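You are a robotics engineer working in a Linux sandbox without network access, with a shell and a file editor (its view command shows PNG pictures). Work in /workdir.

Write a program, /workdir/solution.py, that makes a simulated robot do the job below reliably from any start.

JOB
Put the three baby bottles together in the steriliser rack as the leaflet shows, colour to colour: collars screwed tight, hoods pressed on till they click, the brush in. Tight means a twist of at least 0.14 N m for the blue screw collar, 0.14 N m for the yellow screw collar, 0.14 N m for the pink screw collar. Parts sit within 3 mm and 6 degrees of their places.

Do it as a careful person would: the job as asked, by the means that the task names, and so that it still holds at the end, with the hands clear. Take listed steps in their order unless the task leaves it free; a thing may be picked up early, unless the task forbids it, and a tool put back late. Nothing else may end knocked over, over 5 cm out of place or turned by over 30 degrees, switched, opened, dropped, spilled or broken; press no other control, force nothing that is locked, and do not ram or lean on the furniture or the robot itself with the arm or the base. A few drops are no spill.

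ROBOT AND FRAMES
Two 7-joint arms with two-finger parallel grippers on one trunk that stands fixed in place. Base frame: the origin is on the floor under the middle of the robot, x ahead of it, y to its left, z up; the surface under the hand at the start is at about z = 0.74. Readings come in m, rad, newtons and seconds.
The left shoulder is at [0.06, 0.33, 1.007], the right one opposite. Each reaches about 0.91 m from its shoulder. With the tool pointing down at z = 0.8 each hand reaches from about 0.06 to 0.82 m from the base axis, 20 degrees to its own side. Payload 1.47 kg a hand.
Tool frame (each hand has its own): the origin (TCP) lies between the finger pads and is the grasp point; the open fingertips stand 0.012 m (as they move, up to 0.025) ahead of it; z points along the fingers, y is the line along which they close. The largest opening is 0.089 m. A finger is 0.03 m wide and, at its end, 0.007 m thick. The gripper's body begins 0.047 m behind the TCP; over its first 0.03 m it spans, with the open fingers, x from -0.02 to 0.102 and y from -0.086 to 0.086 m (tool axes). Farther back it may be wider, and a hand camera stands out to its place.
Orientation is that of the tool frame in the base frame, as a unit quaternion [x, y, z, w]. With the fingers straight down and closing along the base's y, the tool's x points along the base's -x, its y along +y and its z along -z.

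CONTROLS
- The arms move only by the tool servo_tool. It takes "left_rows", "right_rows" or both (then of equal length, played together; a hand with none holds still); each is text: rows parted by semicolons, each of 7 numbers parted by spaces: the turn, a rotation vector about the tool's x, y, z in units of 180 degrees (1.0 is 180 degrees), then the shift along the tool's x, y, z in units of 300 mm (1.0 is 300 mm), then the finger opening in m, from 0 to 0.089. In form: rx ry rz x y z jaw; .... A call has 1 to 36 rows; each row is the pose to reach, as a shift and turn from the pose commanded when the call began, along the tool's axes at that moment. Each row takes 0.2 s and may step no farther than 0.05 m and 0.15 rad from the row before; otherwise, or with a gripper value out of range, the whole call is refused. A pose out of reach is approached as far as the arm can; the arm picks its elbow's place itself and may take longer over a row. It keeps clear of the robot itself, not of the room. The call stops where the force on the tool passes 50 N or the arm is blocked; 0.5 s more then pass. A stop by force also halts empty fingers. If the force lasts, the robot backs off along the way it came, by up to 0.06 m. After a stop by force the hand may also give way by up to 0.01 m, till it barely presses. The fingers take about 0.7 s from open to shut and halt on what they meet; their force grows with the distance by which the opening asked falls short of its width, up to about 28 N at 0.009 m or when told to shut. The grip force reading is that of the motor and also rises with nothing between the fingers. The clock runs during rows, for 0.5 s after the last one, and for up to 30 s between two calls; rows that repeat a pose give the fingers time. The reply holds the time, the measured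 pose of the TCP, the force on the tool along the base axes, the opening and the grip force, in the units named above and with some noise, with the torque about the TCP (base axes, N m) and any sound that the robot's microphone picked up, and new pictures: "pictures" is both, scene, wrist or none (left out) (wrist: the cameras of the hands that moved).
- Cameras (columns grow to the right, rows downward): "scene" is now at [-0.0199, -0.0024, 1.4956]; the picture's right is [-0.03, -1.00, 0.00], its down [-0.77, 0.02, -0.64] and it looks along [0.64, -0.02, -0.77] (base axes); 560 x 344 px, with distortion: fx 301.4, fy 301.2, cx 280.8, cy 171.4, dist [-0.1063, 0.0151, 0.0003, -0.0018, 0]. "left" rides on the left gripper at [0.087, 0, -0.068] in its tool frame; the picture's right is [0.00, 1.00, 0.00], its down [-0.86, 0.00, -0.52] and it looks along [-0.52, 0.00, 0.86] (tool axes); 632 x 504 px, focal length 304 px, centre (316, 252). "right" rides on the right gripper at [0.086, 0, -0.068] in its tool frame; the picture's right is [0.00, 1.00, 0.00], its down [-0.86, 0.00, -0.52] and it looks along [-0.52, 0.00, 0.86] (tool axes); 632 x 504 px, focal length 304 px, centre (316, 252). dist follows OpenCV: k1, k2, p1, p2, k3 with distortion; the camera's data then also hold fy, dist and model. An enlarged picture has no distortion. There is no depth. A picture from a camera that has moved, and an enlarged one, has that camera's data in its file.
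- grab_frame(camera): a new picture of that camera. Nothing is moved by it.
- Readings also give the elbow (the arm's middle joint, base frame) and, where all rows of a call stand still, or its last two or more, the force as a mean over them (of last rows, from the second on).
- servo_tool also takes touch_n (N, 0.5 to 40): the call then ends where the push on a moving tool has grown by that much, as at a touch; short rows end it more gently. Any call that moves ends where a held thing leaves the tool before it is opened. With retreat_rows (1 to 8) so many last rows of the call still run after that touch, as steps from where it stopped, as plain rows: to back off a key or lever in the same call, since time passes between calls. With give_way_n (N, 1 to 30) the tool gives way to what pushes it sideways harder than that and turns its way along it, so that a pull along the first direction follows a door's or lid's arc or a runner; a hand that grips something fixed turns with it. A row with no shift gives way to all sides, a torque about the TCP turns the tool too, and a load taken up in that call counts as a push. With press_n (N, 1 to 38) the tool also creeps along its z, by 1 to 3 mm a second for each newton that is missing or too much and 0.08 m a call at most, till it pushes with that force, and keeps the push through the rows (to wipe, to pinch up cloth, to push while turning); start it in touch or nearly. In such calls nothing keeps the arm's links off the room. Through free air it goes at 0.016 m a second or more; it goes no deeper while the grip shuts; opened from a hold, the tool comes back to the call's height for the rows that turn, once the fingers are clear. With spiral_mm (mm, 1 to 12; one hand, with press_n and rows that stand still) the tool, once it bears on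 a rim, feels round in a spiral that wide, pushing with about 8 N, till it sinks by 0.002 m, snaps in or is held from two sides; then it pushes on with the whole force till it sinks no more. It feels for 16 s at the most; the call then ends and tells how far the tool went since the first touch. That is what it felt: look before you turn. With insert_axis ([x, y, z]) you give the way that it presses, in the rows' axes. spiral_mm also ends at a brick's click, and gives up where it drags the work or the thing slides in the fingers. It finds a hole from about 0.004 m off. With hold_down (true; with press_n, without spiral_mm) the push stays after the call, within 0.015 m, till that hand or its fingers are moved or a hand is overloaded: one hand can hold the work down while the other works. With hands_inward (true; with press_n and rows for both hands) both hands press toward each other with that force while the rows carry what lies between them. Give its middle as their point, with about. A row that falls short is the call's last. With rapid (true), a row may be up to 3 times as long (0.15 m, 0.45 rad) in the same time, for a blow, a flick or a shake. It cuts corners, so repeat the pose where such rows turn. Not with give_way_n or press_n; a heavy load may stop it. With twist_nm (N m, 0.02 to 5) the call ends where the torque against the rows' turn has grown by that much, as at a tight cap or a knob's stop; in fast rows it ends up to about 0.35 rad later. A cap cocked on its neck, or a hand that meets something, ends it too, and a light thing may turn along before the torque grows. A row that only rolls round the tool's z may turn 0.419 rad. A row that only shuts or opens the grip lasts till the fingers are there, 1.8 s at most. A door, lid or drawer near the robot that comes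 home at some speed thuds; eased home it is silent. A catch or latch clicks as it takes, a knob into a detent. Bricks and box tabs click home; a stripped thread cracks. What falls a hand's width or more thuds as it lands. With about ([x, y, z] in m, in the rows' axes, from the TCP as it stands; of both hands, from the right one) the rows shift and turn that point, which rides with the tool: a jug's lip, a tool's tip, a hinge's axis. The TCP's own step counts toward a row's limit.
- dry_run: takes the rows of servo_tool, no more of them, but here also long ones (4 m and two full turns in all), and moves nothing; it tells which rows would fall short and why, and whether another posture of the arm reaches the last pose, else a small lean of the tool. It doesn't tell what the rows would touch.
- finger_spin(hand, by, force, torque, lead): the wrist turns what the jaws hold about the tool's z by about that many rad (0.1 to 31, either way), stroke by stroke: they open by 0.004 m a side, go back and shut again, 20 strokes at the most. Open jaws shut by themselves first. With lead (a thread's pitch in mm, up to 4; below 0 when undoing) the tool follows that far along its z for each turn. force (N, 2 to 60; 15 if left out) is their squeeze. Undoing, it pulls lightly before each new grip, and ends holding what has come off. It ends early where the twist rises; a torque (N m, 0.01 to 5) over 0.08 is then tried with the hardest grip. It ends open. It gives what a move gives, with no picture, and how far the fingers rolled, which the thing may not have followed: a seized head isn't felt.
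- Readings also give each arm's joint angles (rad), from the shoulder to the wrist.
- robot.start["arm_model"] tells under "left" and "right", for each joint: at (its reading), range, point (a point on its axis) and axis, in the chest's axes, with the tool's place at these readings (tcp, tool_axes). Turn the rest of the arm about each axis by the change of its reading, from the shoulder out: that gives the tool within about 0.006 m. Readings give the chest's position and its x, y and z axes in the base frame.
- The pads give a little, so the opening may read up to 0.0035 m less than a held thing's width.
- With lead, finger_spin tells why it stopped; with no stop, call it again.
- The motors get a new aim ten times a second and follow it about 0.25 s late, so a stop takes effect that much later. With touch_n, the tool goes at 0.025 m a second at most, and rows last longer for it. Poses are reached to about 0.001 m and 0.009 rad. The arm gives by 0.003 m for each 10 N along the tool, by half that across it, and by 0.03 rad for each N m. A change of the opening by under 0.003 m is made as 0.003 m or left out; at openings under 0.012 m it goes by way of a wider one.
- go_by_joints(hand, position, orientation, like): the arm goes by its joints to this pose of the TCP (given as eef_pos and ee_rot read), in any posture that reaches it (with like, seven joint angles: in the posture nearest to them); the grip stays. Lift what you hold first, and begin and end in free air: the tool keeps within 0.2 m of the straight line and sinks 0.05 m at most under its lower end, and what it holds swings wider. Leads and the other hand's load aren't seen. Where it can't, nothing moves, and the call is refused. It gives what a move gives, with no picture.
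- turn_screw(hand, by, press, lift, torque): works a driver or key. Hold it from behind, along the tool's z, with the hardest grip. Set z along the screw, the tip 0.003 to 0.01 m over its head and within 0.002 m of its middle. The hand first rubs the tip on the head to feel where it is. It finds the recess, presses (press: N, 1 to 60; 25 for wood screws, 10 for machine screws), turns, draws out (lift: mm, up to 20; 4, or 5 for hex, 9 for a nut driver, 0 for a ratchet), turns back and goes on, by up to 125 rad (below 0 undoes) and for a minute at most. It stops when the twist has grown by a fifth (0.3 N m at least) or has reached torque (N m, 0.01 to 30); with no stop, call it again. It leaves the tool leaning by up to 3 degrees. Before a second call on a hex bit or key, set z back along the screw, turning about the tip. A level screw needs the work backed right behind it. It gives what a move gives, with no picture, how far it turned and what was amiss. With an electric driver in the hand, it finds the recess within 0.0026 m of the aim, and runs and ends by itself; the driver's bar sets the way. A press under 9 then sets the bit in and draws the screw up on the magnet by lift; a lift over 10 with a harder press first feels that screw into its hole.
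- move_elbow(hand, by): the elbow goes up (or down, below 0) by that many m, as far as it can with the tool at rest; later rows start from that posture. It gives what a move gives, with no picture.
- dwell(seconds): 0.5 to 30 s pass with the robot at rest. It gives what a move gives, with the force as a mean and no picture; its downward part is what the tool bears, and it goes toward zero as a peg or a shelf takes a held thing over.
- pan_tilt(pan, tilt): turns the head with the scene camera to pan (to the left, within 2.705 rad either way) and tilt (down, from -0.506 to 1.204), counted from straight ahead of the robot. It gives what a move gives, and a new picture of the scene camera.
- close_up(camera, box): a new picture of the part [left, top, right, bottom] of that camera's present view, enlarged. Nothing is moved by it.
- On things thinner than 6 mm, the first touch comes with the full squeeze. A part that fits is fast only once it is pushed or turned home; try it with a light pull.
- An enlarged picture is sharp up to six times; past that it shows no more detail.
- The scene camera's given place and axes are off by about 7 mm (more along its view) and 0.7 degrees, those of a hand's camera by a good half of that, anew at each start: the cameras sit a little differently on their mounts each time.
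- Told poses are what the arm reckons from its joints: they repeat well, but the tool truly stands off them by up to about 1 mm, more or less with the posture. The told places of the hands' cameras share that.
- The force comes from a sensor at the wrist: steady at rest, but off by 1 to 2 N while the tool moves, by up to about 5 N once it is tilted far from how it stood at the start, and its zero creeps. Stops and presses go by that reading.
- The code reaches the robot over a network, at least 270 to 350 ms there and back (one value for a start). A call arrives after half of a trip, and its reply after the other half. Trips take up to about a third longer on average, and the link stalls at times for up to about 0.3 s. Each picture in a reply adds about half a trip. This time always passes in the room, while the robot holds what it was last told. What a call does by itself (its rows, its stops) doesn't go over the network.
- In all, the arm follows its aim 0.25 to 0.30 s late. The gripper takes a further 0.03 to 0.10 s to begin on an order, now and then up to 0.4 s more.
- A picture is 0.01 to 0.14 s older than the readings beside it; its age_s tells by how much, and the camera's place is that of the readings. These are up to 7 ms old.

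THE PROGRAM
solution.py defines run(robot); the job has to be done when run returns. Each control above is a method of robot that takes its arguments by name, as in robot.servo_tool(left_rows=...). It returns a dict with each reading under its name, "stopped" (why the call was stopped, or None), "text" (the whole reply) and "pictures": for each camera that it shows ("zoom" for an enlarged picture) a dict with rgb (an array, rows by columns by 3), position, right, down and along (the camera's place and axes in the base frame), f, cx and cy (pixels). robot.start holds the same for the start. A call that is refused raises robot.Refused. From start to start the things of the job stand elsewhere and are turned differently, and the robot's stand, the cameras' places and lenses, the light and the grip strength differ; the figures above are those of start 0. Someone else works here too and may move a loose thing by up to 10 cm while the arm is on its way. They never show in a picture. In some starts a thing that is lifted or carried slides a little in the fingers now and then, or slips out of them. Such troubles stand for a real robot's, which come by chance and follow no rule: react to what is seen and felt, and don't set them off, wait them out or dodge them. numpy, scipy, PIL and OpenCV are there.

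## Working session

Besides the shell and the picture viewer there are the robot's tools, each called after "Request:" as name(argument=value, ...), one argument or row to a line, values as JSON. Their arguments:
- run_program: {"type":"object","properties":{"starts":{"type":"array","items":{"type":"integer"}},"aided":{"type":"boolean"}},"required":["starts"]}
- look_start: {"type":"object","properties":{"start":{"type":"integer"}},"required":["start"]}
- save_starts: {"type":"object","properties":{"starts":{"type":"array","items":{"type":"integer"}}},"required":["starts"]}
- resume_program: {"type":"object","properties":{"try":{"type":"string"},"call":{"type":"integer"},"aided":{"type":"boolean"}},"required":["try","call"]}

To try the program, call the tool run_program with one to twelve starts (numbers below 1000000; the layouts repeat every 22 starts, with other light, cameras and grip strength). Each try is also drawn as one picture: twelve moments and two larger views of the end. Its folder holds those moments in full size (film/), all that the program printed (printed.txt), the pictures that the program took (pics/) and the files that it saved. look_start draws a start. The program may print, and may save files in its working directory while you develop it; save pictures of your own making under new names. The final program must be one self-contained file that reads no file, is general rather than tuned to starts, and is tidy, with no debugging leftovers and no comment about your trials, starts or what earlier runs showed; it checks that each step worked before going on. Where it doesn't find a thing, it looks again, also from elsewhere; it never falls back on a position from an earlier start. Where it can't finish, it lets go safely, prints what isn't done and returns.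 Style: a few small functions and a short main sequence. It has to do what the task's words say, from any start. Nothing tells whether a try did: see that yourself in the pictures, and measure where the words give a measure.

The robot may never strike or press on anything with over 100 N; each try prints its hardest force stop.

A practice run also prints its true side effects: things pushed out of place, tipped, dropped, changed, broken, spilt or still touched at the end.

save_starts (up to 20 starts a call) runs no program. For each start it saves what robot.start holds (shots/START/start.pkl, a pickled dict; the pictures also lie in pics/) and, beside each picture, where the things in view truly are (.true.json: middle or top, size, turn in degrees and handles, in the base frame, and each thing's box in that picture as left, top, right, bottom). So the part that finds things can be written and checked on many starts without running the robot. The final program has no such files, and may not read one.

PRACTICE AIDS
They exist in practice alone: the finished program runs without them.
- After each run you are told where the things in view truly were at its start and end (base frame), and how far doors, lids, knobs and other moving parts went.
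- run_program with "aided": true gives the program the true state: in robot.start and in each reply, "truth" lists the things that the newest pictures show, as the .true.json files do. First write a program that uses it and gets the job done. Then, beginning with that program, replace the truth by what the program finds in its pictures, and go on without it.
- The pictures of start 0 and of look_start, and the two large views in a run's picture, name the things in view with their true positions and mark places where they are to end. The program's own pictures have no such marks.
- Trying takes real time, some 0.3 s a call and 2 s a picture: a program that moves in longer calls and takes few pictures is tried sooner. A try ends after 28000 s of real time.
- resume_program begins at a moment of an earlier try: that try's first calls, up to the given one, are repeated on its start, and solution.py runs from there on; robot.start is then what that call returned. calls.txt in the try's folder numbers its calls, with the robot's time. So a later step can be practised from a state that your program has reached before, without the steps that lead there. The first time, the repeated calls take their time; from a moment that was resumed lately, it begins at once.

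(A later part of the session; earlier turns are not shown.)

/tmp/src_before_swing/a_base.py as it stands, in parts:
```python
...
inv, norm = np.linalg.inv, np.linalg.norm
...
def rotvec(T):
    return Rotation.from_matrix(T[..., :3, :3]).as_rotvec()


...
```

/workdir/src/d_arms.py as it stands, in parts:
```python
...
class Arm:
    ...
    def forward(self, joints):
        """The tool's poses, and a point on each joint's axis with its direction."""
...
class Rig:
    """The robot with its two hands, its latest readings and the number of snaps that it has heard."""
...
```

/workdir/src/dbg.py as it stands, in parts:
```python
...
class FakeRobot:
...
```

```bash
cd /workdir; cat src/c_find.py; cat src/dbg.py; cat dev/mock.py; cat t2 tr
```

```text
# ---------------------------------------------------------------- finding

def rings(rack):
    return [Part('ring', colour, rack @ frame(p=Y * offset)) for colour, offset in SLOTS.items()]


def kinds_of(colour):
    return [kind for kind in RESTS if OWN_COLOURS.get(kind, colour if colour in SLOTS else None) == colour]


def best(pairs, count=None):
    return sorted(pairs, key=lambda pair: -pair[0])[:count]


def same(a, b):
    return a.kind == b.kind and norm(a.middle - b.middle) < .012


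def sits(part, seat):
    """Whether the part is in its seat, as nearly as a picture tells."""
    x, y, z = part.middle - seat.middle
    return np.hypot(x, y) < .0045 and z < .009 and lean(part.pose) < .14


def overlap(a, b):
    """Whether two guesses explain the same patch of colour."""
    a, b = (carry(part.pose, part.shape.faces[part.shape.coloured, ::4].reshape(-1, 3)) for part in (a, b))
    return (norm(a[:, None] - b, axis=2).min(1) < .008).mean() > .2


def nearest(views, point, count=4):
    """The views that see the point from closest by."""
    return sorted((v for v in views if v.shows(point[None])[0]), key=lambda v: norm(v.eye - point))[:count]


def find_board(views):
    """The pose of the green board's top, its y along the long side, or None."""
    grid = level_grid(BOARD_TOP)
    green = cv2.morphologyEx((votes(views, 'green', grid) > .5).astype(np.uint8), cv2.MORPH_OPEN, np.ones((3, 3)))
    if green.sum() < 5000:
        return None
    patch = max(cv2.findContours(green, cv2.RETR_EXTERNAL, cv2.CHAIN_APPROX_NONE)[0], key=cv2.contourArea)[:, 0]
    middle, size, angle = cv2.minAreaRect(grid[patch[:, 1], patch[:, 0], :2] * 1000)
    if np.abs(np.sort(size) / 1000 - BOARD * 2).max() < .03:
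        return stance([*np.divide(middle, 1000), BOARD_TOP], 0, np.radians((angle + 45) % 90 - 45))


def find_leaflet(views, board):
    """Points on the leaflet, which leans behind the board; the three bottles drawn on it mark its middle."""
    slope = board @ stance([.176, 0, TABLE - BOARD_TOP], np.radians(30))
    y, z = np.meshgrid(np.arange(-.15, .2, .002), np.arange(.025, .11, .002))
    drawn = np.prod([votes(views, colour, carry(slope, np.stack([0 * y, y + offset / 3, z], -1))).mean(0) + .02
                     for colour, offset in SLOTS.items()], 0)
    middle = y[0, drawn >= drawn.max() * .9]
    y, z = np.meshgrid(np.arange(middle.min() - .215, middle.max() + .225, .012), np.arange(0, .32, .012))
    return carry(slope, np.stack([0 * y, y, z], -1)).reshape(-1, 3)


def find_rack(views, found, last):
    """The pose of the foot of the rack's middle ring, its y toward the blue one, or None."""
    poses = [stance((a + b) / 2 + UP * RACK_TOP, 0, np.arctan2(*(b - a)[1::-1]) - np.pi / 2)
             for a, b in itertools.product(found['pink'], found['blue']) if abs(norm(b - a) - 2 * SLOTS['blue']) < .04]
    poses = [fit(rings(pose), views, STANDING, COARSE + FINE) @ pose for pose in poses + [last] if pose is not None]
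    for score, pose in best([(agreement(rings(pose), views), pose) for pose in poses], 1):
        if score > .25:
            return stance([*pose[:2, 3], RACK_TOP], 0, rotvec(pose)[2])


class Scene:
    """What is known of the table: the fixed things, the rack, the jobs done and the loose parts.

    tried holds the tool poses that were used since a job last went well.
    """

    def __init__(self):
        self.board = self.rack = self.leaflet = None
        self.done, self.loose, self.tried = set(), [], []

    def without(self, parts):
        scene = copy.copy(self)
        scene.loose = [other for other in self.loose if not any(other is part for part in parts)]
        return scene

    def seat(self, kind, slot):
        """The part in its place in the rack."""
        place = [0, SLOTS[slot], SEATS[kind]] if slot in SLOTS else SOCKET
        sunk = THREAD if kind == 'collar' and ('screwing', slot) in self.done else 0
        return Part(kind, OWN_COLOURS.get(kind, slot), self.rack @ frame(p=place - UP * sunk))

    def stack(self, slot):
        """The ring or the socket, and the parts in it from the bottom up."""
        base = [ring for ring in rings(self.rack) if ring.colour == slot] or [Part('socket', None, self.rack @ frame(p=SOCKET))]
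        return base + [self.seat(kind, slot) for kind in SEATS if (kind, slot) in self.done]

    def landmarks(self):
        """The rings and the topmost parts in them."""
        return rings(self.rack) + [part for slot in SLOTS for part in self.stack(slot)[1:][-1:]]

    def move_rack(self, motion):
        pose = motion @ self.rack
        self.rack = stance([*pose[:2, 3], RACK_TOP], 0, rotvec(pose)[2])

    def things(self, part=None):
        """Everything that stands on the table, apart from the part: what it is stacked with, and the rest."""
        pegs = [Part('peg', None, self.board @ frame(p=place)) for place in PEGS]
        own, rest = [thing for slot in PLACES for thing in self.stack(slot)], self.loose + pegs
        if part is None:
            return [], own + rest
        near = [norm((thing.middle - part.middle)[:2]) < .02 for thing in own]
        rest += [thing for thing, is_near in zip(own, near) if not is_near]
        own = [thing for thing, is_near in zip(own, near) if is_near]
        return [[thing for thing in group if not same(thing, part)] for group in (own, rest)]

    def canopy(self):
        """The height of the tallest loose part."""
        return max([RACK_TOP] + [part.top for part in self.loose])

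    def ground(self, points, margin=0.):
        """The height of the table, the board or the rack's plate under each point."""
        on_board = (np.abs(carry(inv(self.board), points)[..., :2]) < BOARD + margin).all(-1)
        on_rack = (np.abs(carry(inv(self.rack), points)[..., :2] - [.022, 0]) < PLATE + margin).all(-1)
        return np.where(on_rack, RACK_TOP, np.where(on_board, BOARD_TOP, TABLE))

    def gap(self, part, margin=0.):
        points = part.points
        return (points[:, 2] - self.ground(points, margin)).min()

    def settled(self, part, eye):
        """The part slid along the line of sight till it rests on the ground, if it nearly does."""
        gap, ray = self.gap(part), part.middle - eye
        return part.at(moved(part.pose, -ray * gap / ray[2])) if abs(gap) < .005 else part

    def slot_under(self, point):
        """The ring or the socket over which the point lies, or None."""
        return next((slot for slot in PLACES if norm((self.stack(slot)[0].middle - point)[:2]) < .025), None)

    def score(self, part, views):
        """How well the part agrees with the views, and with resting on the ground unless it lies on a stack."""
        astray = 0 if self.slot_under(part.middle) else max(self.gap(part, .004), -self.gap(part, -.004)) - .002
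        return agreement([part], views) - np.clip(30 * astray, 0, .2) + .12 * part.flat

    def explain(self, kind, colour, spot, views, flat):
        """The score and the pose of the best guess at a part over the spot: one that stands flat, or one that lies."""
        tried = []
        for tilt, aside, height in (rest for rest in RESTS[kind] if flat == (rest[0] % 180 == 0)):
            for heading in np.arange(0, 360, 30 if not flat else 60 if aside else 360):
                part = Part(kind, colour, stance(spot, *np.radians([tilt, heading])) @ frame(p=[aside, 0, -height]))
                part = part.at(moved(part.pose, -UP * self.gap(part, -.004)))
                part = fitted(part, views[:3], STANDING if flat else RESTING, COARSE)
                tried.append((self.score(part, views), part))
        tried = [fitted(part, views, STANDING if flat else FREE, COARSE[-1:] + FINE) for _, part in best(tried, 3)]
        return best([(self.score(part, views), part) for part in tried], 1)

    def candidates(self, colour, spot, views):
        views, found = nearest(views, spot + UP * (BOARD_TOP + .02)), []
        for flat in (True, False):
            if not any(score > .82 for score, _ in found):
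                found += [pair for kind in kinds_of(colour) for pair in self.explain(kind, colour, spot, views, flat)]
        return found

    def may_hold_part(self, spot):
        """Whether the spot lies on the table, off the leaflet and outside the rack's rings."""
        return (abs(carry(inv(self.board), spot)[1]) < .585 and norm((self.leaflet - spot)[:, :2], axis=1).min() > .012
                and all(norm((ring.pose[:3, 3] - spot)[:2]) > .03 for ring in rings(self.rack)))

    def wanted(self, part):
        """How many parts like this one have yet to be seated."""
        return sum(job[0] == part.kind and job not in self.done and self.seat(*job).colour == part.colour for job in JOBS)

    def find_parts(self, views, found):
        """Finds the loose parts anew; those that still lie as they did need no search."""
        pairs = []
        for part in self.loose:
            near = nearest(views, part.middle)
            part = fitted(part, near, STANDING if part.flat else FREE)
            pairs.append((self.score(part, near), part))
        kept = [part for score, part in pairs if score > .65]
        for colour, places in found.items():
            for spot in filter(self.may_hold_part, places):
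                if all(norm((part.points - spot)[:, :2], axis=1).min() > .015 for part in kept if part.colour == colour):
                    pairs += self.candidates(colour, spot, views)
        self.loose = []
        for score, part in best(pairs):
            alike = [other for other in self.loose if other.colour == part.colour]
            room = sum(other.kind == part.kind for other in alike) < self.wanted(part)
            if score > SURE and room and not any(overlap(part, other) for other in alike):
                self.loose.append(part)

    def on_stack(self, kind, slot, views):
        """The part as the views show it in or about its seat, and how well they agree."""
        seat = self.seat(kind, slot)
        views = [view.among(self.things()[1], seat.middle) for view in nearest(views, seat.middle)]
        if kind == 'brush':  # the socket hides the knob's outline, but not its colour
            return seat, votes(views, seat.colour, carry(seat.pose, seat.shape.faces[seat.shape.coloured])).max()
        (score, motion), askew = (track([seat], views, doubt) for doubt in (SEATED, FREE))
        if askew[0] > score + .15:
            score, motion = askew
        part = seat.at(motion @ seat.pose)
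        return part, agreement([part], views, 1)

    def check_stack(self, slot, views):
        """Takes back the steps whose parts do not top the stack as they should; one that sits askew is loose again."""
        for seat in self.stack(slot)[:0:-1]:
            part, score = self.on_stack(seat.kind, slot, views)
            if score > GONE and sits(part, seat):
                break
            if score > GONE and (FASTENINGS.get(seat.kind), slot) in self.done:
                self.done.remove((FASTENINGS[seat.kind], slot))
                break
            self.done -= {job for job in JOBS[JOBS.index((seat.kind, slot)):] if job[1] == slot}
            if score > SURE:
                self.loose.append(part)
                break

    def find_on_stacks(self, views):
        """Looks on the stacks for the parts that are missing from the table."""
        for kind, slot in filter(None, map(self.next_for, PLACES)):
            if kind in SEATS and sum(part.name == self.seat(kind, slot).name for part in self.loose) < self.wanted(self.seat(kind, slot)):
                part, score = self.on_stack(kind, slot, views)
                if score > SURE and sits(part, self.seat(kind, slot)):
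                    self.done.add((kind, slot))
                elif score > SURE and not any(same(part, other) for other in self.loose):
                    self.loose.append(part)

    def next_for(self, slot):
        return next((job for job in JOBS if job[1] == slot and job not in self.done), None)

    def update(self, views):
        """Takes in a survey of the table; tells whether the board and the rack were found."""
        if self.board is None:
            self.board = find_board(views)
        found = {colour: spots(views, colour) for colour in HUES if colour != 'green'}
        rack = find_rack(views, found, self.rack)
        if self.board is None or rack is None:
            return False
        self.rack, self.leaflet = rack, find_leaflet(views, self.board)
        for slot in PLACES:
            self.check_stack(slot, views)
        self.find_parts(views, found)
        self.find_on_stacks(views)
        return True
import json,pickle,time
from PIL import Image
np.set_printoptions(precision=4, suppress=True, linewidth=200)
def start(s): return pickle.load(open(f'/workdir/shots/{s}/start.pkl','rb'))
def calib(st): return {h:(find_mount(st['pictures'][h],st[h+'_grip_width']),white_balance(st['pictures'][h]['rgb'])) for h in('left','right')}
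def load_log(run):
    st=start(run.split('start')[1]); C=calib(st); V={}
    for p in pickle.load(open(f'/workdir/runs/{run}/log.pkl','rb')):
        h=p['hand']; s=p['state']
        if h!='scene': V[p['name']]=View(p,s[h+'_eef_pos'],s[h+'_grip_width'],*C[h]); V[p['name']].state=s
    for h in C: V['s'+h[0]]=View(st['pictures'][h],st[h+'_eef_pos'],st[h+'_grip_width'],*C[h])
    return V
def truth(s):
    th={}
    for c in ('scene','left','right'):
        for t in json.load(open(f'/workdir/shots/{s%22}/pics/000_{c}.true.json'))['things']: th[(t['name'],tuple(t['centre']))]=t
    return list(th.values())
KIND={'bottle':'bottle','collar':'collar','hood':'hood','tube':'vent','teat':'teat','brush':'brush','rack':'rack'}
def kc(t):
    w=t['name'].split(); k=KIND.get(w[-1],'other')
    return k,(w[0] if k in('bottle','collar','hood') else 'orange' if k=='teat' else 'teal')
def draw(view,items,k=1,gamma=0.8,crop=None):
    im=(255*np.clip(view.rgb,0,1)**gamma).astype(np.uint8); im=cv2.resize(im,None,fx=k,fy=k,interpolation=cv2.INTER_CUBIC)
    for e in edges(items,[view],.002):
        for u,f,m in zip(view.pixel(e.points),e.found,e.miss): cv2.circle(im,tuple(((u*k-.5)*16).astype(int)),16,(255,255,255) if f and abs(m)<max(1/e.scale,.0007) else (255,0,0),-1,cv2.LINE_AA,4)
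    if crop:
        c=(view.pixel(items[0].middle)*k).astype(int); im=np.pad(im,((crop,crop),(crop,crop),(0,0))); c=np.clip(c,0,view.size*k); im=im[c[1]:c[1]+2*crop,c[0]:c[0]+2*crop]
    return im
def sheet(ims,cols,name='/workdir/v.png',scale=1):
    h=max(i.shape[0] for i in ims); w=max(i.shape[1] for i in ims); M=np.zeros((h*((len(ims)+cols-1)//cols),w*cols,3),np.uint8)
    for k,i in enumerate(ims): M[h*(k//cols):h*(k//cols)+i.shape[0],w*(k%cols):w*(k%cols)+i.shape[1]]=i
    if scale!=1: M=cv2.resize(M,None,fx=scale,fy=scale,interpolation=cv2.INTER_AREA)
    Image.fromarray(M).save(name)
SURVEYS=[0,1,2,3,5,10,12,13,15,18,19,21]
class FakeRobot:
    def __init__(s,n): s.start=start(n)
def load_scene(s):
    sc=Scene(); sc.board,sc.rack,sc.leaflet,L=pickle.load(open(f'/workdir/dev/scene{s}.pkl','rb')); sc.loose=[Part(*p) for p in L]; return sc
def wtxt(sc,w,part):
    r=room(sc,w.tool[None],sweep(w.grasp.width,GAP),surroundings(sc,sc.things(part)[1]))[0]
    return f"{np.degrees(np.pi-lean(w.tool)):.0f}/{r*1000:.0f}"
def upto(s,job):
    sc=load_scene(s); rig=Rig(FakeRobot(s))
    for h in rig.hands: h.rest[1,3]=np.clip(sc.board[1,3]+.41*h.side,-.52,.52)
    for h in rig.hands: rig.state[h.name+'_joint angles']=h.posture(h.rest)
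    for j in JOBS[:JOBS.index(job)]: sc.done.add(j)
    gone={k for k,_ in JOBS if all(j in sc.done for j in JOBS if j[0]==k)}
    sc.loose=[p for p in sc.loose if p.kind not in gone]; return sc,rig
def why(sc,hand,part,G,beside=None):
    own,rest=sc.things(part)
    if beside is None: beside=hand.other.body(hand.other.rest,hand.other.posture(hand.other.rest),WIDE)+[0,0,0,.04]
    obs=np.vstack([surroundings(sc,rest),beside])
    for g in G:
        tools=np.array([spun(part.pose,a)@g.pose for a in SPINS]); B=sweep(g.width,GAP)
        r=room(sc,tools,B,obs); gr=room(sc,tools,B,obs[:0]); o=clearance(tools,B,cloud(own)); q,ok=hand.solve(tools); ok=ok<np.inf; q2,ok2=hand.approach(np.array([hover(t) for t in tools]),q); ok2&=strain(q2)<np.inf; jump=np.abs(q2-q).max(1)>.8; ac=elbow_room(sc,hand,q,obs)>0; ac2=elbow_room(sc,hand,q2,obs)>0
        txt=''.join('_' if gr[i]<.001 else 'x' if r[i]<.001 else 'o' if o[i]<-.001 else 't' if np.pi-lean(tools[i])>TILT else 'r' if not ok[i] else 'h' if not ok2[i] else 'j' if jump[i] else 'a' if not ac[i] else 'A' if not ac2[i] else str(min(9,int(r[i]*1000))) for i in range(24))
        if set(txt)!={'_'}: print(hand.name[0],f'{g.width*1000:.0f} h{g.pose[2,3]*1000:.0f} {180-np.degrees(lean(g.pose)):4.0f} {"top" if g.pose[2,0]>=0 else "bot"}',txt)
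def load_view(f,screens=None,things=()):
    p,tcp,w,m,g,tr=pickle.load(open(f,'rb')); v=View({**p,'rgb':cv2.imdecode(p['rgb'],1)},tcp,w,m,g); v.truth=tr
    if screens: v.screens=screens
    v.things=[Part(*t) for t in things]
    return v
def load_fit(run,n):
    P,V,doubt,about,motion,score=pickle.load(open(f'/workdir/runs/{run}/v/fit{n:03d}.pkl','rb'))
    return [Part(*p) for p in P],[load_view(*v) for v in V],doubt,about,motion,score
def show_fits(run,ns,cols=4,scale=.6):
    ims=[]
    for n in ns:
        P,V,doubt,about,motion,score=load_fit(run,n); im=draw(V[-1],[p.at(motion@p.pose) for p in P])
        cv2.putText(im,f'{n} {P[0].name} {score:.2f}',(5,28),0,1,(0,0,0),4); cv2.putText(im,f'{n} {P[0].name} {score:.2f}',(5,28),0,1,(255,255,0),2); ims.append(im)
    sheet(ims,cols,scale=scale)
class Mock:
    Refused=KeyError
    def __init__(s,n):
        s.start=start(n); s.st=dict(s.start); s.rows=0; s.calls=0; s.turned=0
    def go_by_joints(s,hand,position,orientation,like):
        s.calls+=1; s.st=dict(s.st); s.st['text']=''; s.st['stopped']=None
        s.st[hand+'_eef_pos']=position; s.st[hand+'_ee_rot']=orientation; s.st[hand+'_joint angles']=like; return s.st
    def servo_tool(s,**k):
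        s.calls+=1; s.st=dict(s.st); s.st['text']='heard: snap' if 'press_n' in k else ''; s.st['stopped']=None
        for h in RIG.hands:
            if h.name+'_rows' in k:
                R=np.array([r.split() for r in k[h.name+'_rows'].split(';')],float); s.rows+=len(R); assert len(R)<=36
                Ts=[np.eye(4)]+[frame(turn(r[:3]*np.pi),r[3:6]*.3) for r in R]
                for a,b in zip(Ts,Ts[1:]): assert close(a,b,.05,.15),'step'
                assert 0<=R[-1,6]<=.089
                T=h.pose@Ts[-1]; q,ok=h.approach(T[None],h.joints[None])
                if len(R)>12 and 'touch_n' not in k and 'press_n' not in k: q,ok=h.posture(T)[None],[True]
                if not ok[0]: OUT.append(f'!UNREACHED {T[:3,3]} {np.round(q[0],1)}')
                s.st[h.name+'_eef_pos']=T[:3,3].tolist(); s.st[h.name+'_ee_rot']=Rotation.from_matrix(T[:3,:3]).as_quat().tolist(); s.st[h.name+'_joint angles']=q[0].tolist()
                s.st[h.name+'_grip_width']=R[-1,6] or h.span
        return s.st
_R=Rig.__init__
def _r(self,robot):
    global RIG; _R(self,robot); RIG=self
Rig.__init__=_r
class MV:
    def __init__(s,h): s.tool=h.pose; s.screens=[]; s.things=[]; s.eye=(h.pose@CAMERA)[:3,3]
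    def among(s,*a): return s
Hand.view=lambda h:MV(h)
def track(*a): return .9,np.eye(4)
def agreement(*a): return .9
def inspect(*a): pass
def stroke(hand,angle):
    hand.grip(0); hand.move(threaded(hand.aim,angle)); return True
def upd(self,views):
    if self.rack is None: self.__dict__.update(MAKE(S).__dict__)
    return True
Scene.update=upd
MAKE=globals().get('MAKE',load_scene)
_f=feasible
def feasible(w,p):
    w=_f(w,p)
    if VERBOSE: OUT.append(f"{p.kind[:2]}{w.hand.name[0]}{w.grasp.width*1000:.0f}:{w.cost:.1f}/{180-np.degrees(lean(w.tool)):.0f}")
    elif w.cost>3.5: OUT.append(f"{p.kind[:2]}:{w.cost:.1f}")
    return w
_ps=plan_swings
def plan_swings(scene,hand,goal,posture,lowest):
    t=time.time(); poses,post=_ps(scene,hand,goal,posture,lowest); o=hand.other
    if not len(poses): OUT.append('!NOSWING'); return poses,post
    obs=np.vstack([surroundings(scene,scene.things()[1]),o.body(o.pose,o.joints,o.width)])
    spare=min(swing_room(scene,hand,*leg,obs) for leg in zip(post,post[1:])); SW.append((len(poses)-1,spare,time.time()-t,poses[0][2,3]-hand.aim[2,3],poses[-1][2,3]-goal[2,3]))
    if spare<.02: OUT.append(f'[spare {spare*1000:.0f} legs {len(poses)-1} z {poses[0][2,3]:.2f} {hand.name[0]} {hand.held.kind if hand.held else ""}]')
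    return poses,post
VERBOSE=globals().get('VERBOSE')
for S in SS:
    OUT=[]; SW=[]; t0=time.time(); m=Mock(S); run(m); SW=np.array(SW)
    print(S,f'{time.time()-t0:.0f}s rows {m.rows} calls {m.calls} swings {len(SW)} legs {np.bincount(SW[:,0].astype(int))[1:]} t {SW[:,2].sum():.0f} lift {SW[:,3].max():.2f} {SW[:,4].max():.2f}',' '.join(OUT),flush=True)
#!/bin/bash
# t2 run from to [width]: trace without forces/moments, with fits
./tr $1 $2 $3 400 | sed -E 's/ M=\[[^]]*\]//g; s/ g=[0-9.]+//g; s/ t=[0-9.]+//; s/ +/ /g; s/out of reach,approached as far as the arm can/OOR/; s/the force on the tool changed by as much as was asked.*/TOUCH/' | cut -c1-${4:-210}
#!/bin/bash
# tr run from to : compact trace
awk -v a=$2 -v b=$3 '/^#/{n=substr($1,2)+0} n>=a&&n<=b' runs/$1/trace.txt | sed -E "s/ real=[0-9]+ servo//; s/'(l|r)[a-z]*_rows': /\1/g; s/'pictures': 'wrist'/pic/; s/'//g; s/; the commanded pose is now the measured one//; s/, /,/g" | grep -v "^ *File\|^    [a-z_]*[ ,(.]\|^ *[~^]" | cut -c1-${4:-200}
```

```bash
cd /workdir; ls runs | tail -12; for r in 042_start22 042_start37 042_start35 042_start41; do echo $r; grep -c REFUSED runs/$r/trace.txt; grep -c "go_by" runs/$r/trace.txt;  cat runs/$r/printed.txt | grep -v "^==" | head -30; done
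```

```text
035_start19
036_start19
037_start19
038_start7
039_start7
040_start7
041_start7
042_start22
042_start35
042_start37
042_start41
043_start19
042_start22
21
92
survey #4 rack [0.5425 0.0533 0.76  ] 16 loose; 0 done
('vent', 'pink'): the left arm finds no way
survey #107 rack [0.5446 0.0535 0.76  ] 11 loose; 5 done
('vent', 'pink'): the left arm finds no way
survey #142 rack [0.5443 0.0541 0.76  ] 10 loose; 6 done
survey #447 rack [0.5458 0.0526 0.76  ] 0 loose; 22 done
Not done: nothing
real 1384 s, sim 1296.0 s
042_start37
1
64
survey #4 rack [0.5426 0.1538 0.76  ] 16 loose; 0 done
('teat', 'yellow'): the teat is not where it was
survey #121 rack [0.5425 0.1538 0.76  ] 9 loose; 7 done
('screwing', 'yellow'): the blue hood had to be moved first
survey #227 rack [0.5419 0.1541 0.76  ] 3 loose; 13 done
survey #429 rack [0.5436 0.1541 0.76  ] 0 loose; 22 done
Not done: nothing
real 1338 s, sim 1284.3 s
042_start35
15
66
survey #4 rack [0.5423 0.0031 0.76  ] 16 loose; 0 done
('bottle', 'pink'): the pink bottle had to be moved first
survey #56 rack [0.5427 0.0037 0.76  ] 14 loose; 2 done
('bottle', 'pink'): the fingers cannot get at the pink bottle
survey #83 rack [0.5422 0.004  0.76  ] 13 loose; 3 done
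('bottle', 'pink'): the fingers cannot get at the pink bottle
survey #95 rack [0.5424 0.0039 0.76  ] 13 loose; 3 done
('vent', 'yellow'): the left arm finds no way
survey #132 rack [0.5426 0.0034 0.76  ] 12 loose; 4 done
('vent', 'pink'): the fingers missed the vent
survey #145 rack [0.5431 0.0032 0.76  ] 12 loose; 4 done
('vent', 'blue'): the left arm finds no way
survey #166 rack [0.5424 0.0038 0.76  ] 12 loose; 4 done
('vent', 'pink'): the left arm finds no way
survey #203 rack [0.5429 0.0036 0.76  ] 11 loose; 5 done
('vent', 'blue'): the left arm finds no way
survey #223 rack [0.5425 0.0034 0.76  ] 11 loose; 5 done
('vent', 'pink'): the left arm finds no way
real 633 s, sim 800.2 s
042_start41
24
90
survey #4 rack [0.5431 0.0529 0.76  ] 16 loose; 0 done
('vent', 'pink'): the left arm finds no way
survey #99 rack [0.5433 0.0526 0.76  ] 11 loose; 5 done
('hood', 'blue'): the blue hood had to be moved first
survey #408 rack [0.5434 0.0535 0.76  ] 1 loose; 18 done
('hood', 'blue'): there is no way to handle the blue hood
survey #424 rack [0.5439 0.0525 0.76  ] 1 loose; 18 done
('hood', 'blue'): the blue hood had to be moved first
Traceback (most recent call last):
  File "solution.py", line 1544, in run
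    try: _run(SPY)
         ~~~~^^^^^
  File "solution.py", line 1443, in run
    survey(scene, rig, attempt, [] if attempt else views)
    ~~~~~~^^^^^^^^^^^^^^^^^^^^^^^^^^^^^^^^^^^^^^^^^^^^^^^
  File "solution.py", line 1517, in survey
    _survey(scene, rig, attempt, *a)
    ~~~~~~~^^^^^^^^^^^^^^^^^^^^^^^^^
  File "solution.py", line 1119, in survey
    if not scene.update(views):
           ~~~~~~~~~~~~^^^^^^^
  File "solution.py", line 684, in update
    self.check_stack(slot, views)
    ~~~~~~~~~~~~~~~~^^^^^^^^^^^^^
  File "solution.py", line 650, in check_stack
    part, score = self.on_stack(seat.kind, slot, views)
```

```bash
cd /workdir; grep -B3 -A3 REFUSED runs/042_start22/trace.txt | sed -E 's/ M=\[[^]]*\]//g; s/ F=\[[^]]*\]//g; s/ g=[0-9.]+//g; s/ t=[0-9.]+//; s/ +/ /g' | cut -c1-260 | head -70
```

```text
 way left cost=3.0 w=0.040 slant=91 tilt=91 p=[ 0.5276 -0.039 0.885 ] q=[ 0.99 0.96 -0. 2.01 0.83 -1.47 -0.12]
#93 real=278 servo {'left_rows': 2} p=[0.7858, 0.4847, 0.877] w=0.0389 q=[-0.12, 0.96, -0.08, 0.93, -0.17, 1.06, 0.48] 
#94 real=280 go_by {'hand': 'left'} p=[0.6347, 0.2259, 0.9304] w=0.0389 q=[-0.34, 0.26, 0.32, 2.37, -0.69, -0.45, 0.76] 
 REFUSED go_by_joints {'position': [0.483, -0.032, 0.983], 'like': [1.082, 0.624, 0.004, 2.242, 0.933, -1.419, -0.215], 'orientation': [0.7, -0.056, 0.709, 0.062]} it found no way there; nothing moved
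#95 real=281 servo {'left_rows': 2} p=[0.6347, 0.2264, 0.9999] w=0.0389 q=[-0.78, 0.21, 0.73, 2.1, -1.73, -0.28, 1.78] 
 REFUSED go_by_joints {'position': [0.483, -0.032, 1.0], 'like': [1.086, 0.573, 0.003, 2.251, 0.943, -1.395, -0.25], 'orientation': [0.7, -0.056, 0.709, 0.062]} it found no way there; nothing moved
#96 real=282 servo {'left_rows': 3} p=[0.6346, 0.2271, 1.0991] w=0.0389 q=[-0.23, 0.13, 0.22, 1.68, -2.53, -0.53, 2.77] 
 REFUSED go_by_joints {'position': [0.584, 0.141, 1.1], 'like': [-0.102, 0.398, -0.035, 1.883, -1.482, -1.236, 1.485], 'orientation': [0.738, -0.193, 0.418, 0.493]} it found no way there; nothing moved
 TROUBLE the left arm finds no way
 File "solution.py", line 1278, in put
 tool = line_up(scene, way, seat, slot, rise)
--
 way left cost=3.0 w=0.040 slant=92 tilt=92 p=[ 0.5247 -0.0366 0.8863] q=[ 0.96 0.96 -0. 2.06 0.73 -1.51 -0.08]
#131 real=354 servo {'left_rows': 2} p=[0.7718, 0.4885, 0.9007] w=0.0389 q=[-0.27, 0.77, 0.07, 1.22, -0.0, 0.87, 0.32] 
#132 real=356 go_by {'hand': 'left'} p=[0.6267, 0.2304, 0.9426] w=0.0389 q=[-0.07, 0.18, 0.15, 2.47, -0.31, -0.48, 0.56] 
 REFUSED go_by_joints {'position': [0.481, -0.026, 0.983], 'like': [1.046, 0.61, 0.003, 2.31, 0.827, -1.456, -0.162], 'orientation': [0.69, -0.078, 0.715, 0.082]} it found no way there; nothing moved
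#133 real=357 servo {'left_rows': 2} p=[0.6269, 0.2313, 0.9998] w=0.0389 q=[-0.26, 0.04, 0.25, 2.39, -0.77, -0.32, 0.99] 
 REFUSED go_by_joints {'position': [0.481, -0.026, 1.0], 'like': [1.05, 0.558, 0.003, 2.321, 0.835, -1.429, -0.194], 'orientation': [0.69, -0.078, 0.715, 0.082]} it found no way there; nothing moved
#134 real=359 servo {'left_rows': 3} p=[0.6265, 0.231, 1.0999] w=0.0389 q=[-0.08, 0.05, 0.12, 1.76, -2.67, -0.42, 2.98] 
 REFUSED go_by_joints {'position': [0.578, 0.145, 1.1], 'like': [-0.102, 0.351, -0.043, 1.801, -1.674, -1.168, 1.744], 'orientation': [0.788, -0.18, 0.361, 0.464]} it found no way there; nothing moved
 TROUBLE the left arm finds no way
 File "solution.py", line 1278, in put
 tool = line_up(scene, way, seat, slot, rise)
--
 File "solution.py", line 1136, in travel
 raise Trouble(f'the {hand.name} arm finds no way')
 way left cost=1.4 w=0.040 slant=92 tilt=17 p=[0.803 0.4926 0.7844] q=[-0.15 1.09 -0.05 0.97 -0.14 0.81 0.48]
 REFUSED go_by_joints {'position': [0.705, 0.36, 0.992], 'like': [0.012, 0.211, -0.02, 2.027, -2.341, 0.433, 2.734], 'orientation': [0.784, 0.227, 0.578, -0.03]} it found no way there; nothing moved
 REFUSED go_by_joints {'position': [0.675, 0.355, 1.05], 'like': [0.026, 0.033, -0.006, 2.13, -2.167, 0.472, 2.565], 'orientation': [0.765, 0.239, 0.596, -0.049]} it found no way there; nothing moved
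 REFUSED go_by_joints {'position': [0.642, 0.349, 1.1], 'like': [0.068, -0.128, 0.014, 2.228, -2.009, 0.587, 2.435], 'orientation': [0.735, 0.26, 0.621, -0.075]} it found no way there; nothing moved
 way left cost=1.1 w=0.040 slant=92 tilt=18 p=[0.3646 0.3988 0.7834] q=[-0.05 -0.01 -0.04 2.66 -0.42 0.71 2.36]
 REFUSED go_by_joints {'position': [0.496, 0.315, 0.992], 'like': [0.069, -0.488, 0.037, 2.719, -1.872, 0.414, 3.093], 'orientation': [0.677, 0.521, 0.496, 0.153]} it found no way there; nothing moved
 REFUSED go_by_joints {'position': [0.496, 0.315, 1.05], 'like': [0.211, -0.559, 0.083, 2.706, -1.705, 0.733, 3.038], 'orientation': [0.604, 0.534, 0.577, 0.126]} it found no way there; nothing moved
 REFUSED go_by_joints {'position': [0.496, 0.315, 1.1], 'like': [0.304, -0.55, 0.117, 2.638, -1.627, 0.981, 3.028], 'orientation': [0.541, 0.547, 0.63, 0.105]} it found no way there; nothing moved
 way left cost=1.1 w=0.040 slant=92 tilt=22 p=[0.3678 0.3471 0.7829] q=[-0.19 0.11 0.07 2.49 0.12 0.92 -2.34]
 REFUSED go_by_joints {'position': [0.497, 0.289, 0.991], 'like': [0.226, -0.428, 0.072, 2.663, -1.485, 0.638, 0.81], 'orientation': [0.824, -0.284, 0.33, -0.364]} it found no way there; nothing moved
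 REFUSED go_by_joints {'position': [0.497, 0.289, 1.05], 'like': [0.343, -0.439, 0.118, 2.576, -1.396, 0.953, 0.854], 'orientation': [0.809, -0.201, 0.342, -0.433]} it found no way there; nothing moved
 REFUSED go_by_joints {'position': [0.497, 0.289, 1.1], 'like': [0.412, -0.402, 0.145, 2.463, -1.356, 1.191, 0.901], 'orientation': [0.796, -0.125, 0.352, -0.477]} it found no way there; nothing moved
 way left cost=1.1 w=0.040 slant=92 tilt=25 p=[0.3975 0.3956 0.7825] q=[ 0.04 0.06 -0.05 2.59 -0.66 0.71 1.64]
 REFUSED go_by_joints {'position': [0.398, 0.396, 0.882], 'like': [0.04, -0.206, 0.0, 2.536, -0.493, 1.002, 1.434], 'orientation': [0.837, 0.505, 0.061, -0.204]} it found no way there; nothing moved
 REFUSED go_by_joints {'position': [0.512, 0.313, 1.05], 'like': [0.168, -0.52, 0.051, 2.676, -1.87, 0.627, 2.619], 'orientation': [0.728, 0.338, 0.596, 0.007]} it found no way there; nothing moved
 REFUSED go_by_joints {'position': [0.512, 0.313, 1.1], 'like': [0.261, -0.538, 0.082, 2.635, -1.775, 0.862, 2.577], 'orientation': [0.673, 0.359, 0.646, -0.028]} it found no way there; nothing moved
 way left cost=1.1 w=0.040 slant=92 tilt=22 p=[0.3962 0.3518 0.7829] q=[-0.28 0.05 0.05 2.6 0.57 0.72 -1.78]
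 REFUSED go_by_joints {'position': [0.512, 0.291, 0.991], 'like': [0.134, -0.397, 0.075, 2.626, -1.47, 0.504, 1.276], 'orientation': [0.88, -0.072, 0.406, -0.234]} it found no way there; nothing moved
 REFUSED go_by_joints {'position': [0.512, 0.291, 1.05], 'like': [0.25, -0.431, 0.125, 2.549, -1.37, 0.821, 1.326], 'orientation': [0.849, 0.01, 0.436, -0.297]} it found no way there; nothing moved
 REFUSED go_by_joints {'position': [0.55, 0.271, 1.1], 'like': [0.213, -0.426, 0.091, 2.535, -1.983, 0.687, 2.06], 'orientation': [0.759, 0.059, 0.626, -0.17]} it found no way there; nothing moved
#135 real=379 servo {'left_rows': 6, 'touch_n': 6} p=[0.6266, 0.2312, 0.816] w=0.0389 q=[0.01, 0.59, 0.09, 2.41, -0.17, -0.82, 0.38] 
#136 real=381 servo {'left_rows': 1} p=[0.6267, 0.231, 0.8151] w=0.0497 q=[0.01, 0.59, 0.09, 2.41, -0.17, -0.82, 0.38] 
#137 real=382 servo {'pictures': 'wrist', 'left_rows': 7} p=[0.5628, 0.2483, 0.9007] w=0.0497 q=[-0.07, 0.17, 0.11, 2.7, -0.29, -0.7, 0.49] 
```

```bash
cd /workdir; cat > dev/t_refused.py <<'E'
import re,glob
rows=[]
for run in ['042_start22','042_start35','042_start37','042_start41','036_start19']:
    s=int(run.split('start')[1]); rig=Rig(FakeRobot(s)); H={h.name:h for h in rig.hands}; q={n:h.joints for n,h in H.items()}; g={n:0 for n in H}; w={n:.089 for n in H}; last=None
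    for l in open(f'/workdir/runs/{run}/trace.txt'):
        if l.startswith('#'):
            hs=[h for h in('left','right') if h+'_rows' in l or f"'hand': '{h}'" in l]
            Q=[np.array(eval(x)) for x in re.findall(r' q=(\[[^]]*\])',l)]; G=re.findall(r' g=([0-9.]+)',l); W=re.findall(r' w=([0-9.]+)',l)
            for h,a,b,c in zip(hs,Q,G,W):
                if ' go_by ' in l: rows.append((run,l.split()[0],h,1,g[h],q[h],a,H[h]))
                q[h]=a; g[h]=float(b); w[h]=float(c); last=h
            n=l.split()[0]
        elif 'REFUSED' in l:
            d=eval(re.search(r'\{.*\}',l).group(0)); lk=np.array(d['like'])
            h=min(H,key=lambda h:norm(H[h].forward(lk[None])[0][0,:3,3]-d['position']))
            rows.append((run,n,h,0,g[h],q[h],lk,H[h]))
out=[]
for run,n,h,ok,g,a,b,A in rows:
    P=A.forward(np.linspace(a,b,30))[0]
    up=P[:,2,:3]; tilt=np.degrees(np.arccos(np.clip(up@up[0],-1,1)))
    out.append((g>12,ok,tilt[-1],tilt.max(),np.degrees(norm(rotvec(inv(P[0])@P[-1]))),np.abs(a-b).max(),norm((P[0]-P[-1])[:3,3]),run[-2:],n))
for held in (True,False):
  for ok in (1,0):
    L=sorted([o for o in out if o[0]==held and o[1]==ok],key=lambda o:o[3])
    print('held',held,'ok',ok,len(L))
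    if held or not ok: print(' '.join(f'{o[2]:.0f}/{o[3]:.0f}/{o[4]:.0f}' for o in L))
E
src/py < dev/t_refused.py
```

```text
Traceback (most recent call last):
  File "/tmp/run_7584.py", line 1532, in <module>
    for l in open(f'/workdir/runs/{run}/trace.txt'):
             ~~~~^^^^^^^^^^^^^^^^^^^^^^^^^^^^^^^^^^
FileNotFoundError: [Errno 2] No such file or directory: '/workdir/runs/036_start19/trace.txt'
```

```bash
cd /workdir; ls runs/036_start19 runs/043_start19; sed -i "s/,'036_start19'\]/]/" dev/t_refused.py; src/py < dev/t_refused.py
```

```text
runs/036_start19:
calls.txt
film
film.png
printed.txt
solution.py

runs/043_start19:
calls.txt
film
film.png
pics
printed.txt
solution.py
held True ok 1 82
0/0/46 0/0/16 0/0/1 0/0/0 0/0/32 0/0/30 0/0/30 0/0/16 0/0/17 0/0/14 0/0/60 0/0/30 0/0/31 0/0/45 0/0/15 0/0/15 0/0/2 0/0/45 0/1/15 1/1/31 1/1/44 1/1/29 1/1/44 1/1/45 1/1/29 1/1/29 1/1/28 1/1/60 1/1/1 1/1/1 1/1/15 1/1/46 1/1/45 1/1/30 1/1/45 1/1/16 1/1/43 3/10/119 15/15/16 17/17/35 17/17/18 18/18/112 19/19/22 21/21/100 21/21/27 21/21/109 22/22/30 24/24/80 24/24/91 26/26/45 30/30/56 33/33/109 35/35/35 35/35/46 37/37/40 39/39/45 42/42/49 43/43/46 44/44/56 46/46/48 46/46/64 47/47/50 47/47/56 48/48/57 49/49/56 49/49/49 50/50/69 52/52/68 53/53/53 57/57/59 58/58/64 58/58/175 61/61/63 62/62/177 63/63/63 66/66/123 73/73/158 73/73/86 74/74/81 82/82/82 90/90/128 90/90/113
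held True ok 0 61
5/10/93 4/10/90 7/13/98 18/18/35 2/18/86 18/18/44 3/18/87 5/20/95 21/21/38 9/21/91 8/21/88 22/22/47 10/23/99 23/23/55 23/23/55 23/23/56 23/23/34 24/24/44 25/26/53 21/26/31 19/27/29 28/28/59 29/29/48 27/30/39 31/32/43 32/32/66 37/37/73 36/38/78 39/39/39 39/39/39 39/39/39 34/39/74 39/39/44 39/39/44 40/40/44 40/40/46 39/41/86 39/41/86 43/43/43 43/43/43 43/43/44 44/44/45 45/45/78 47/47/48 49/49/80 49/49/53 53/53/70 55/55/61 55/55/61 55/55/61 72/72/116 72/72/117 72/72/116 73/73/74 73/73/74 74/74/99 74/74/99 74/74/99 72/76/131 77/77/77 77/77/78
held False ok 1 169
held False ok 0 0
```

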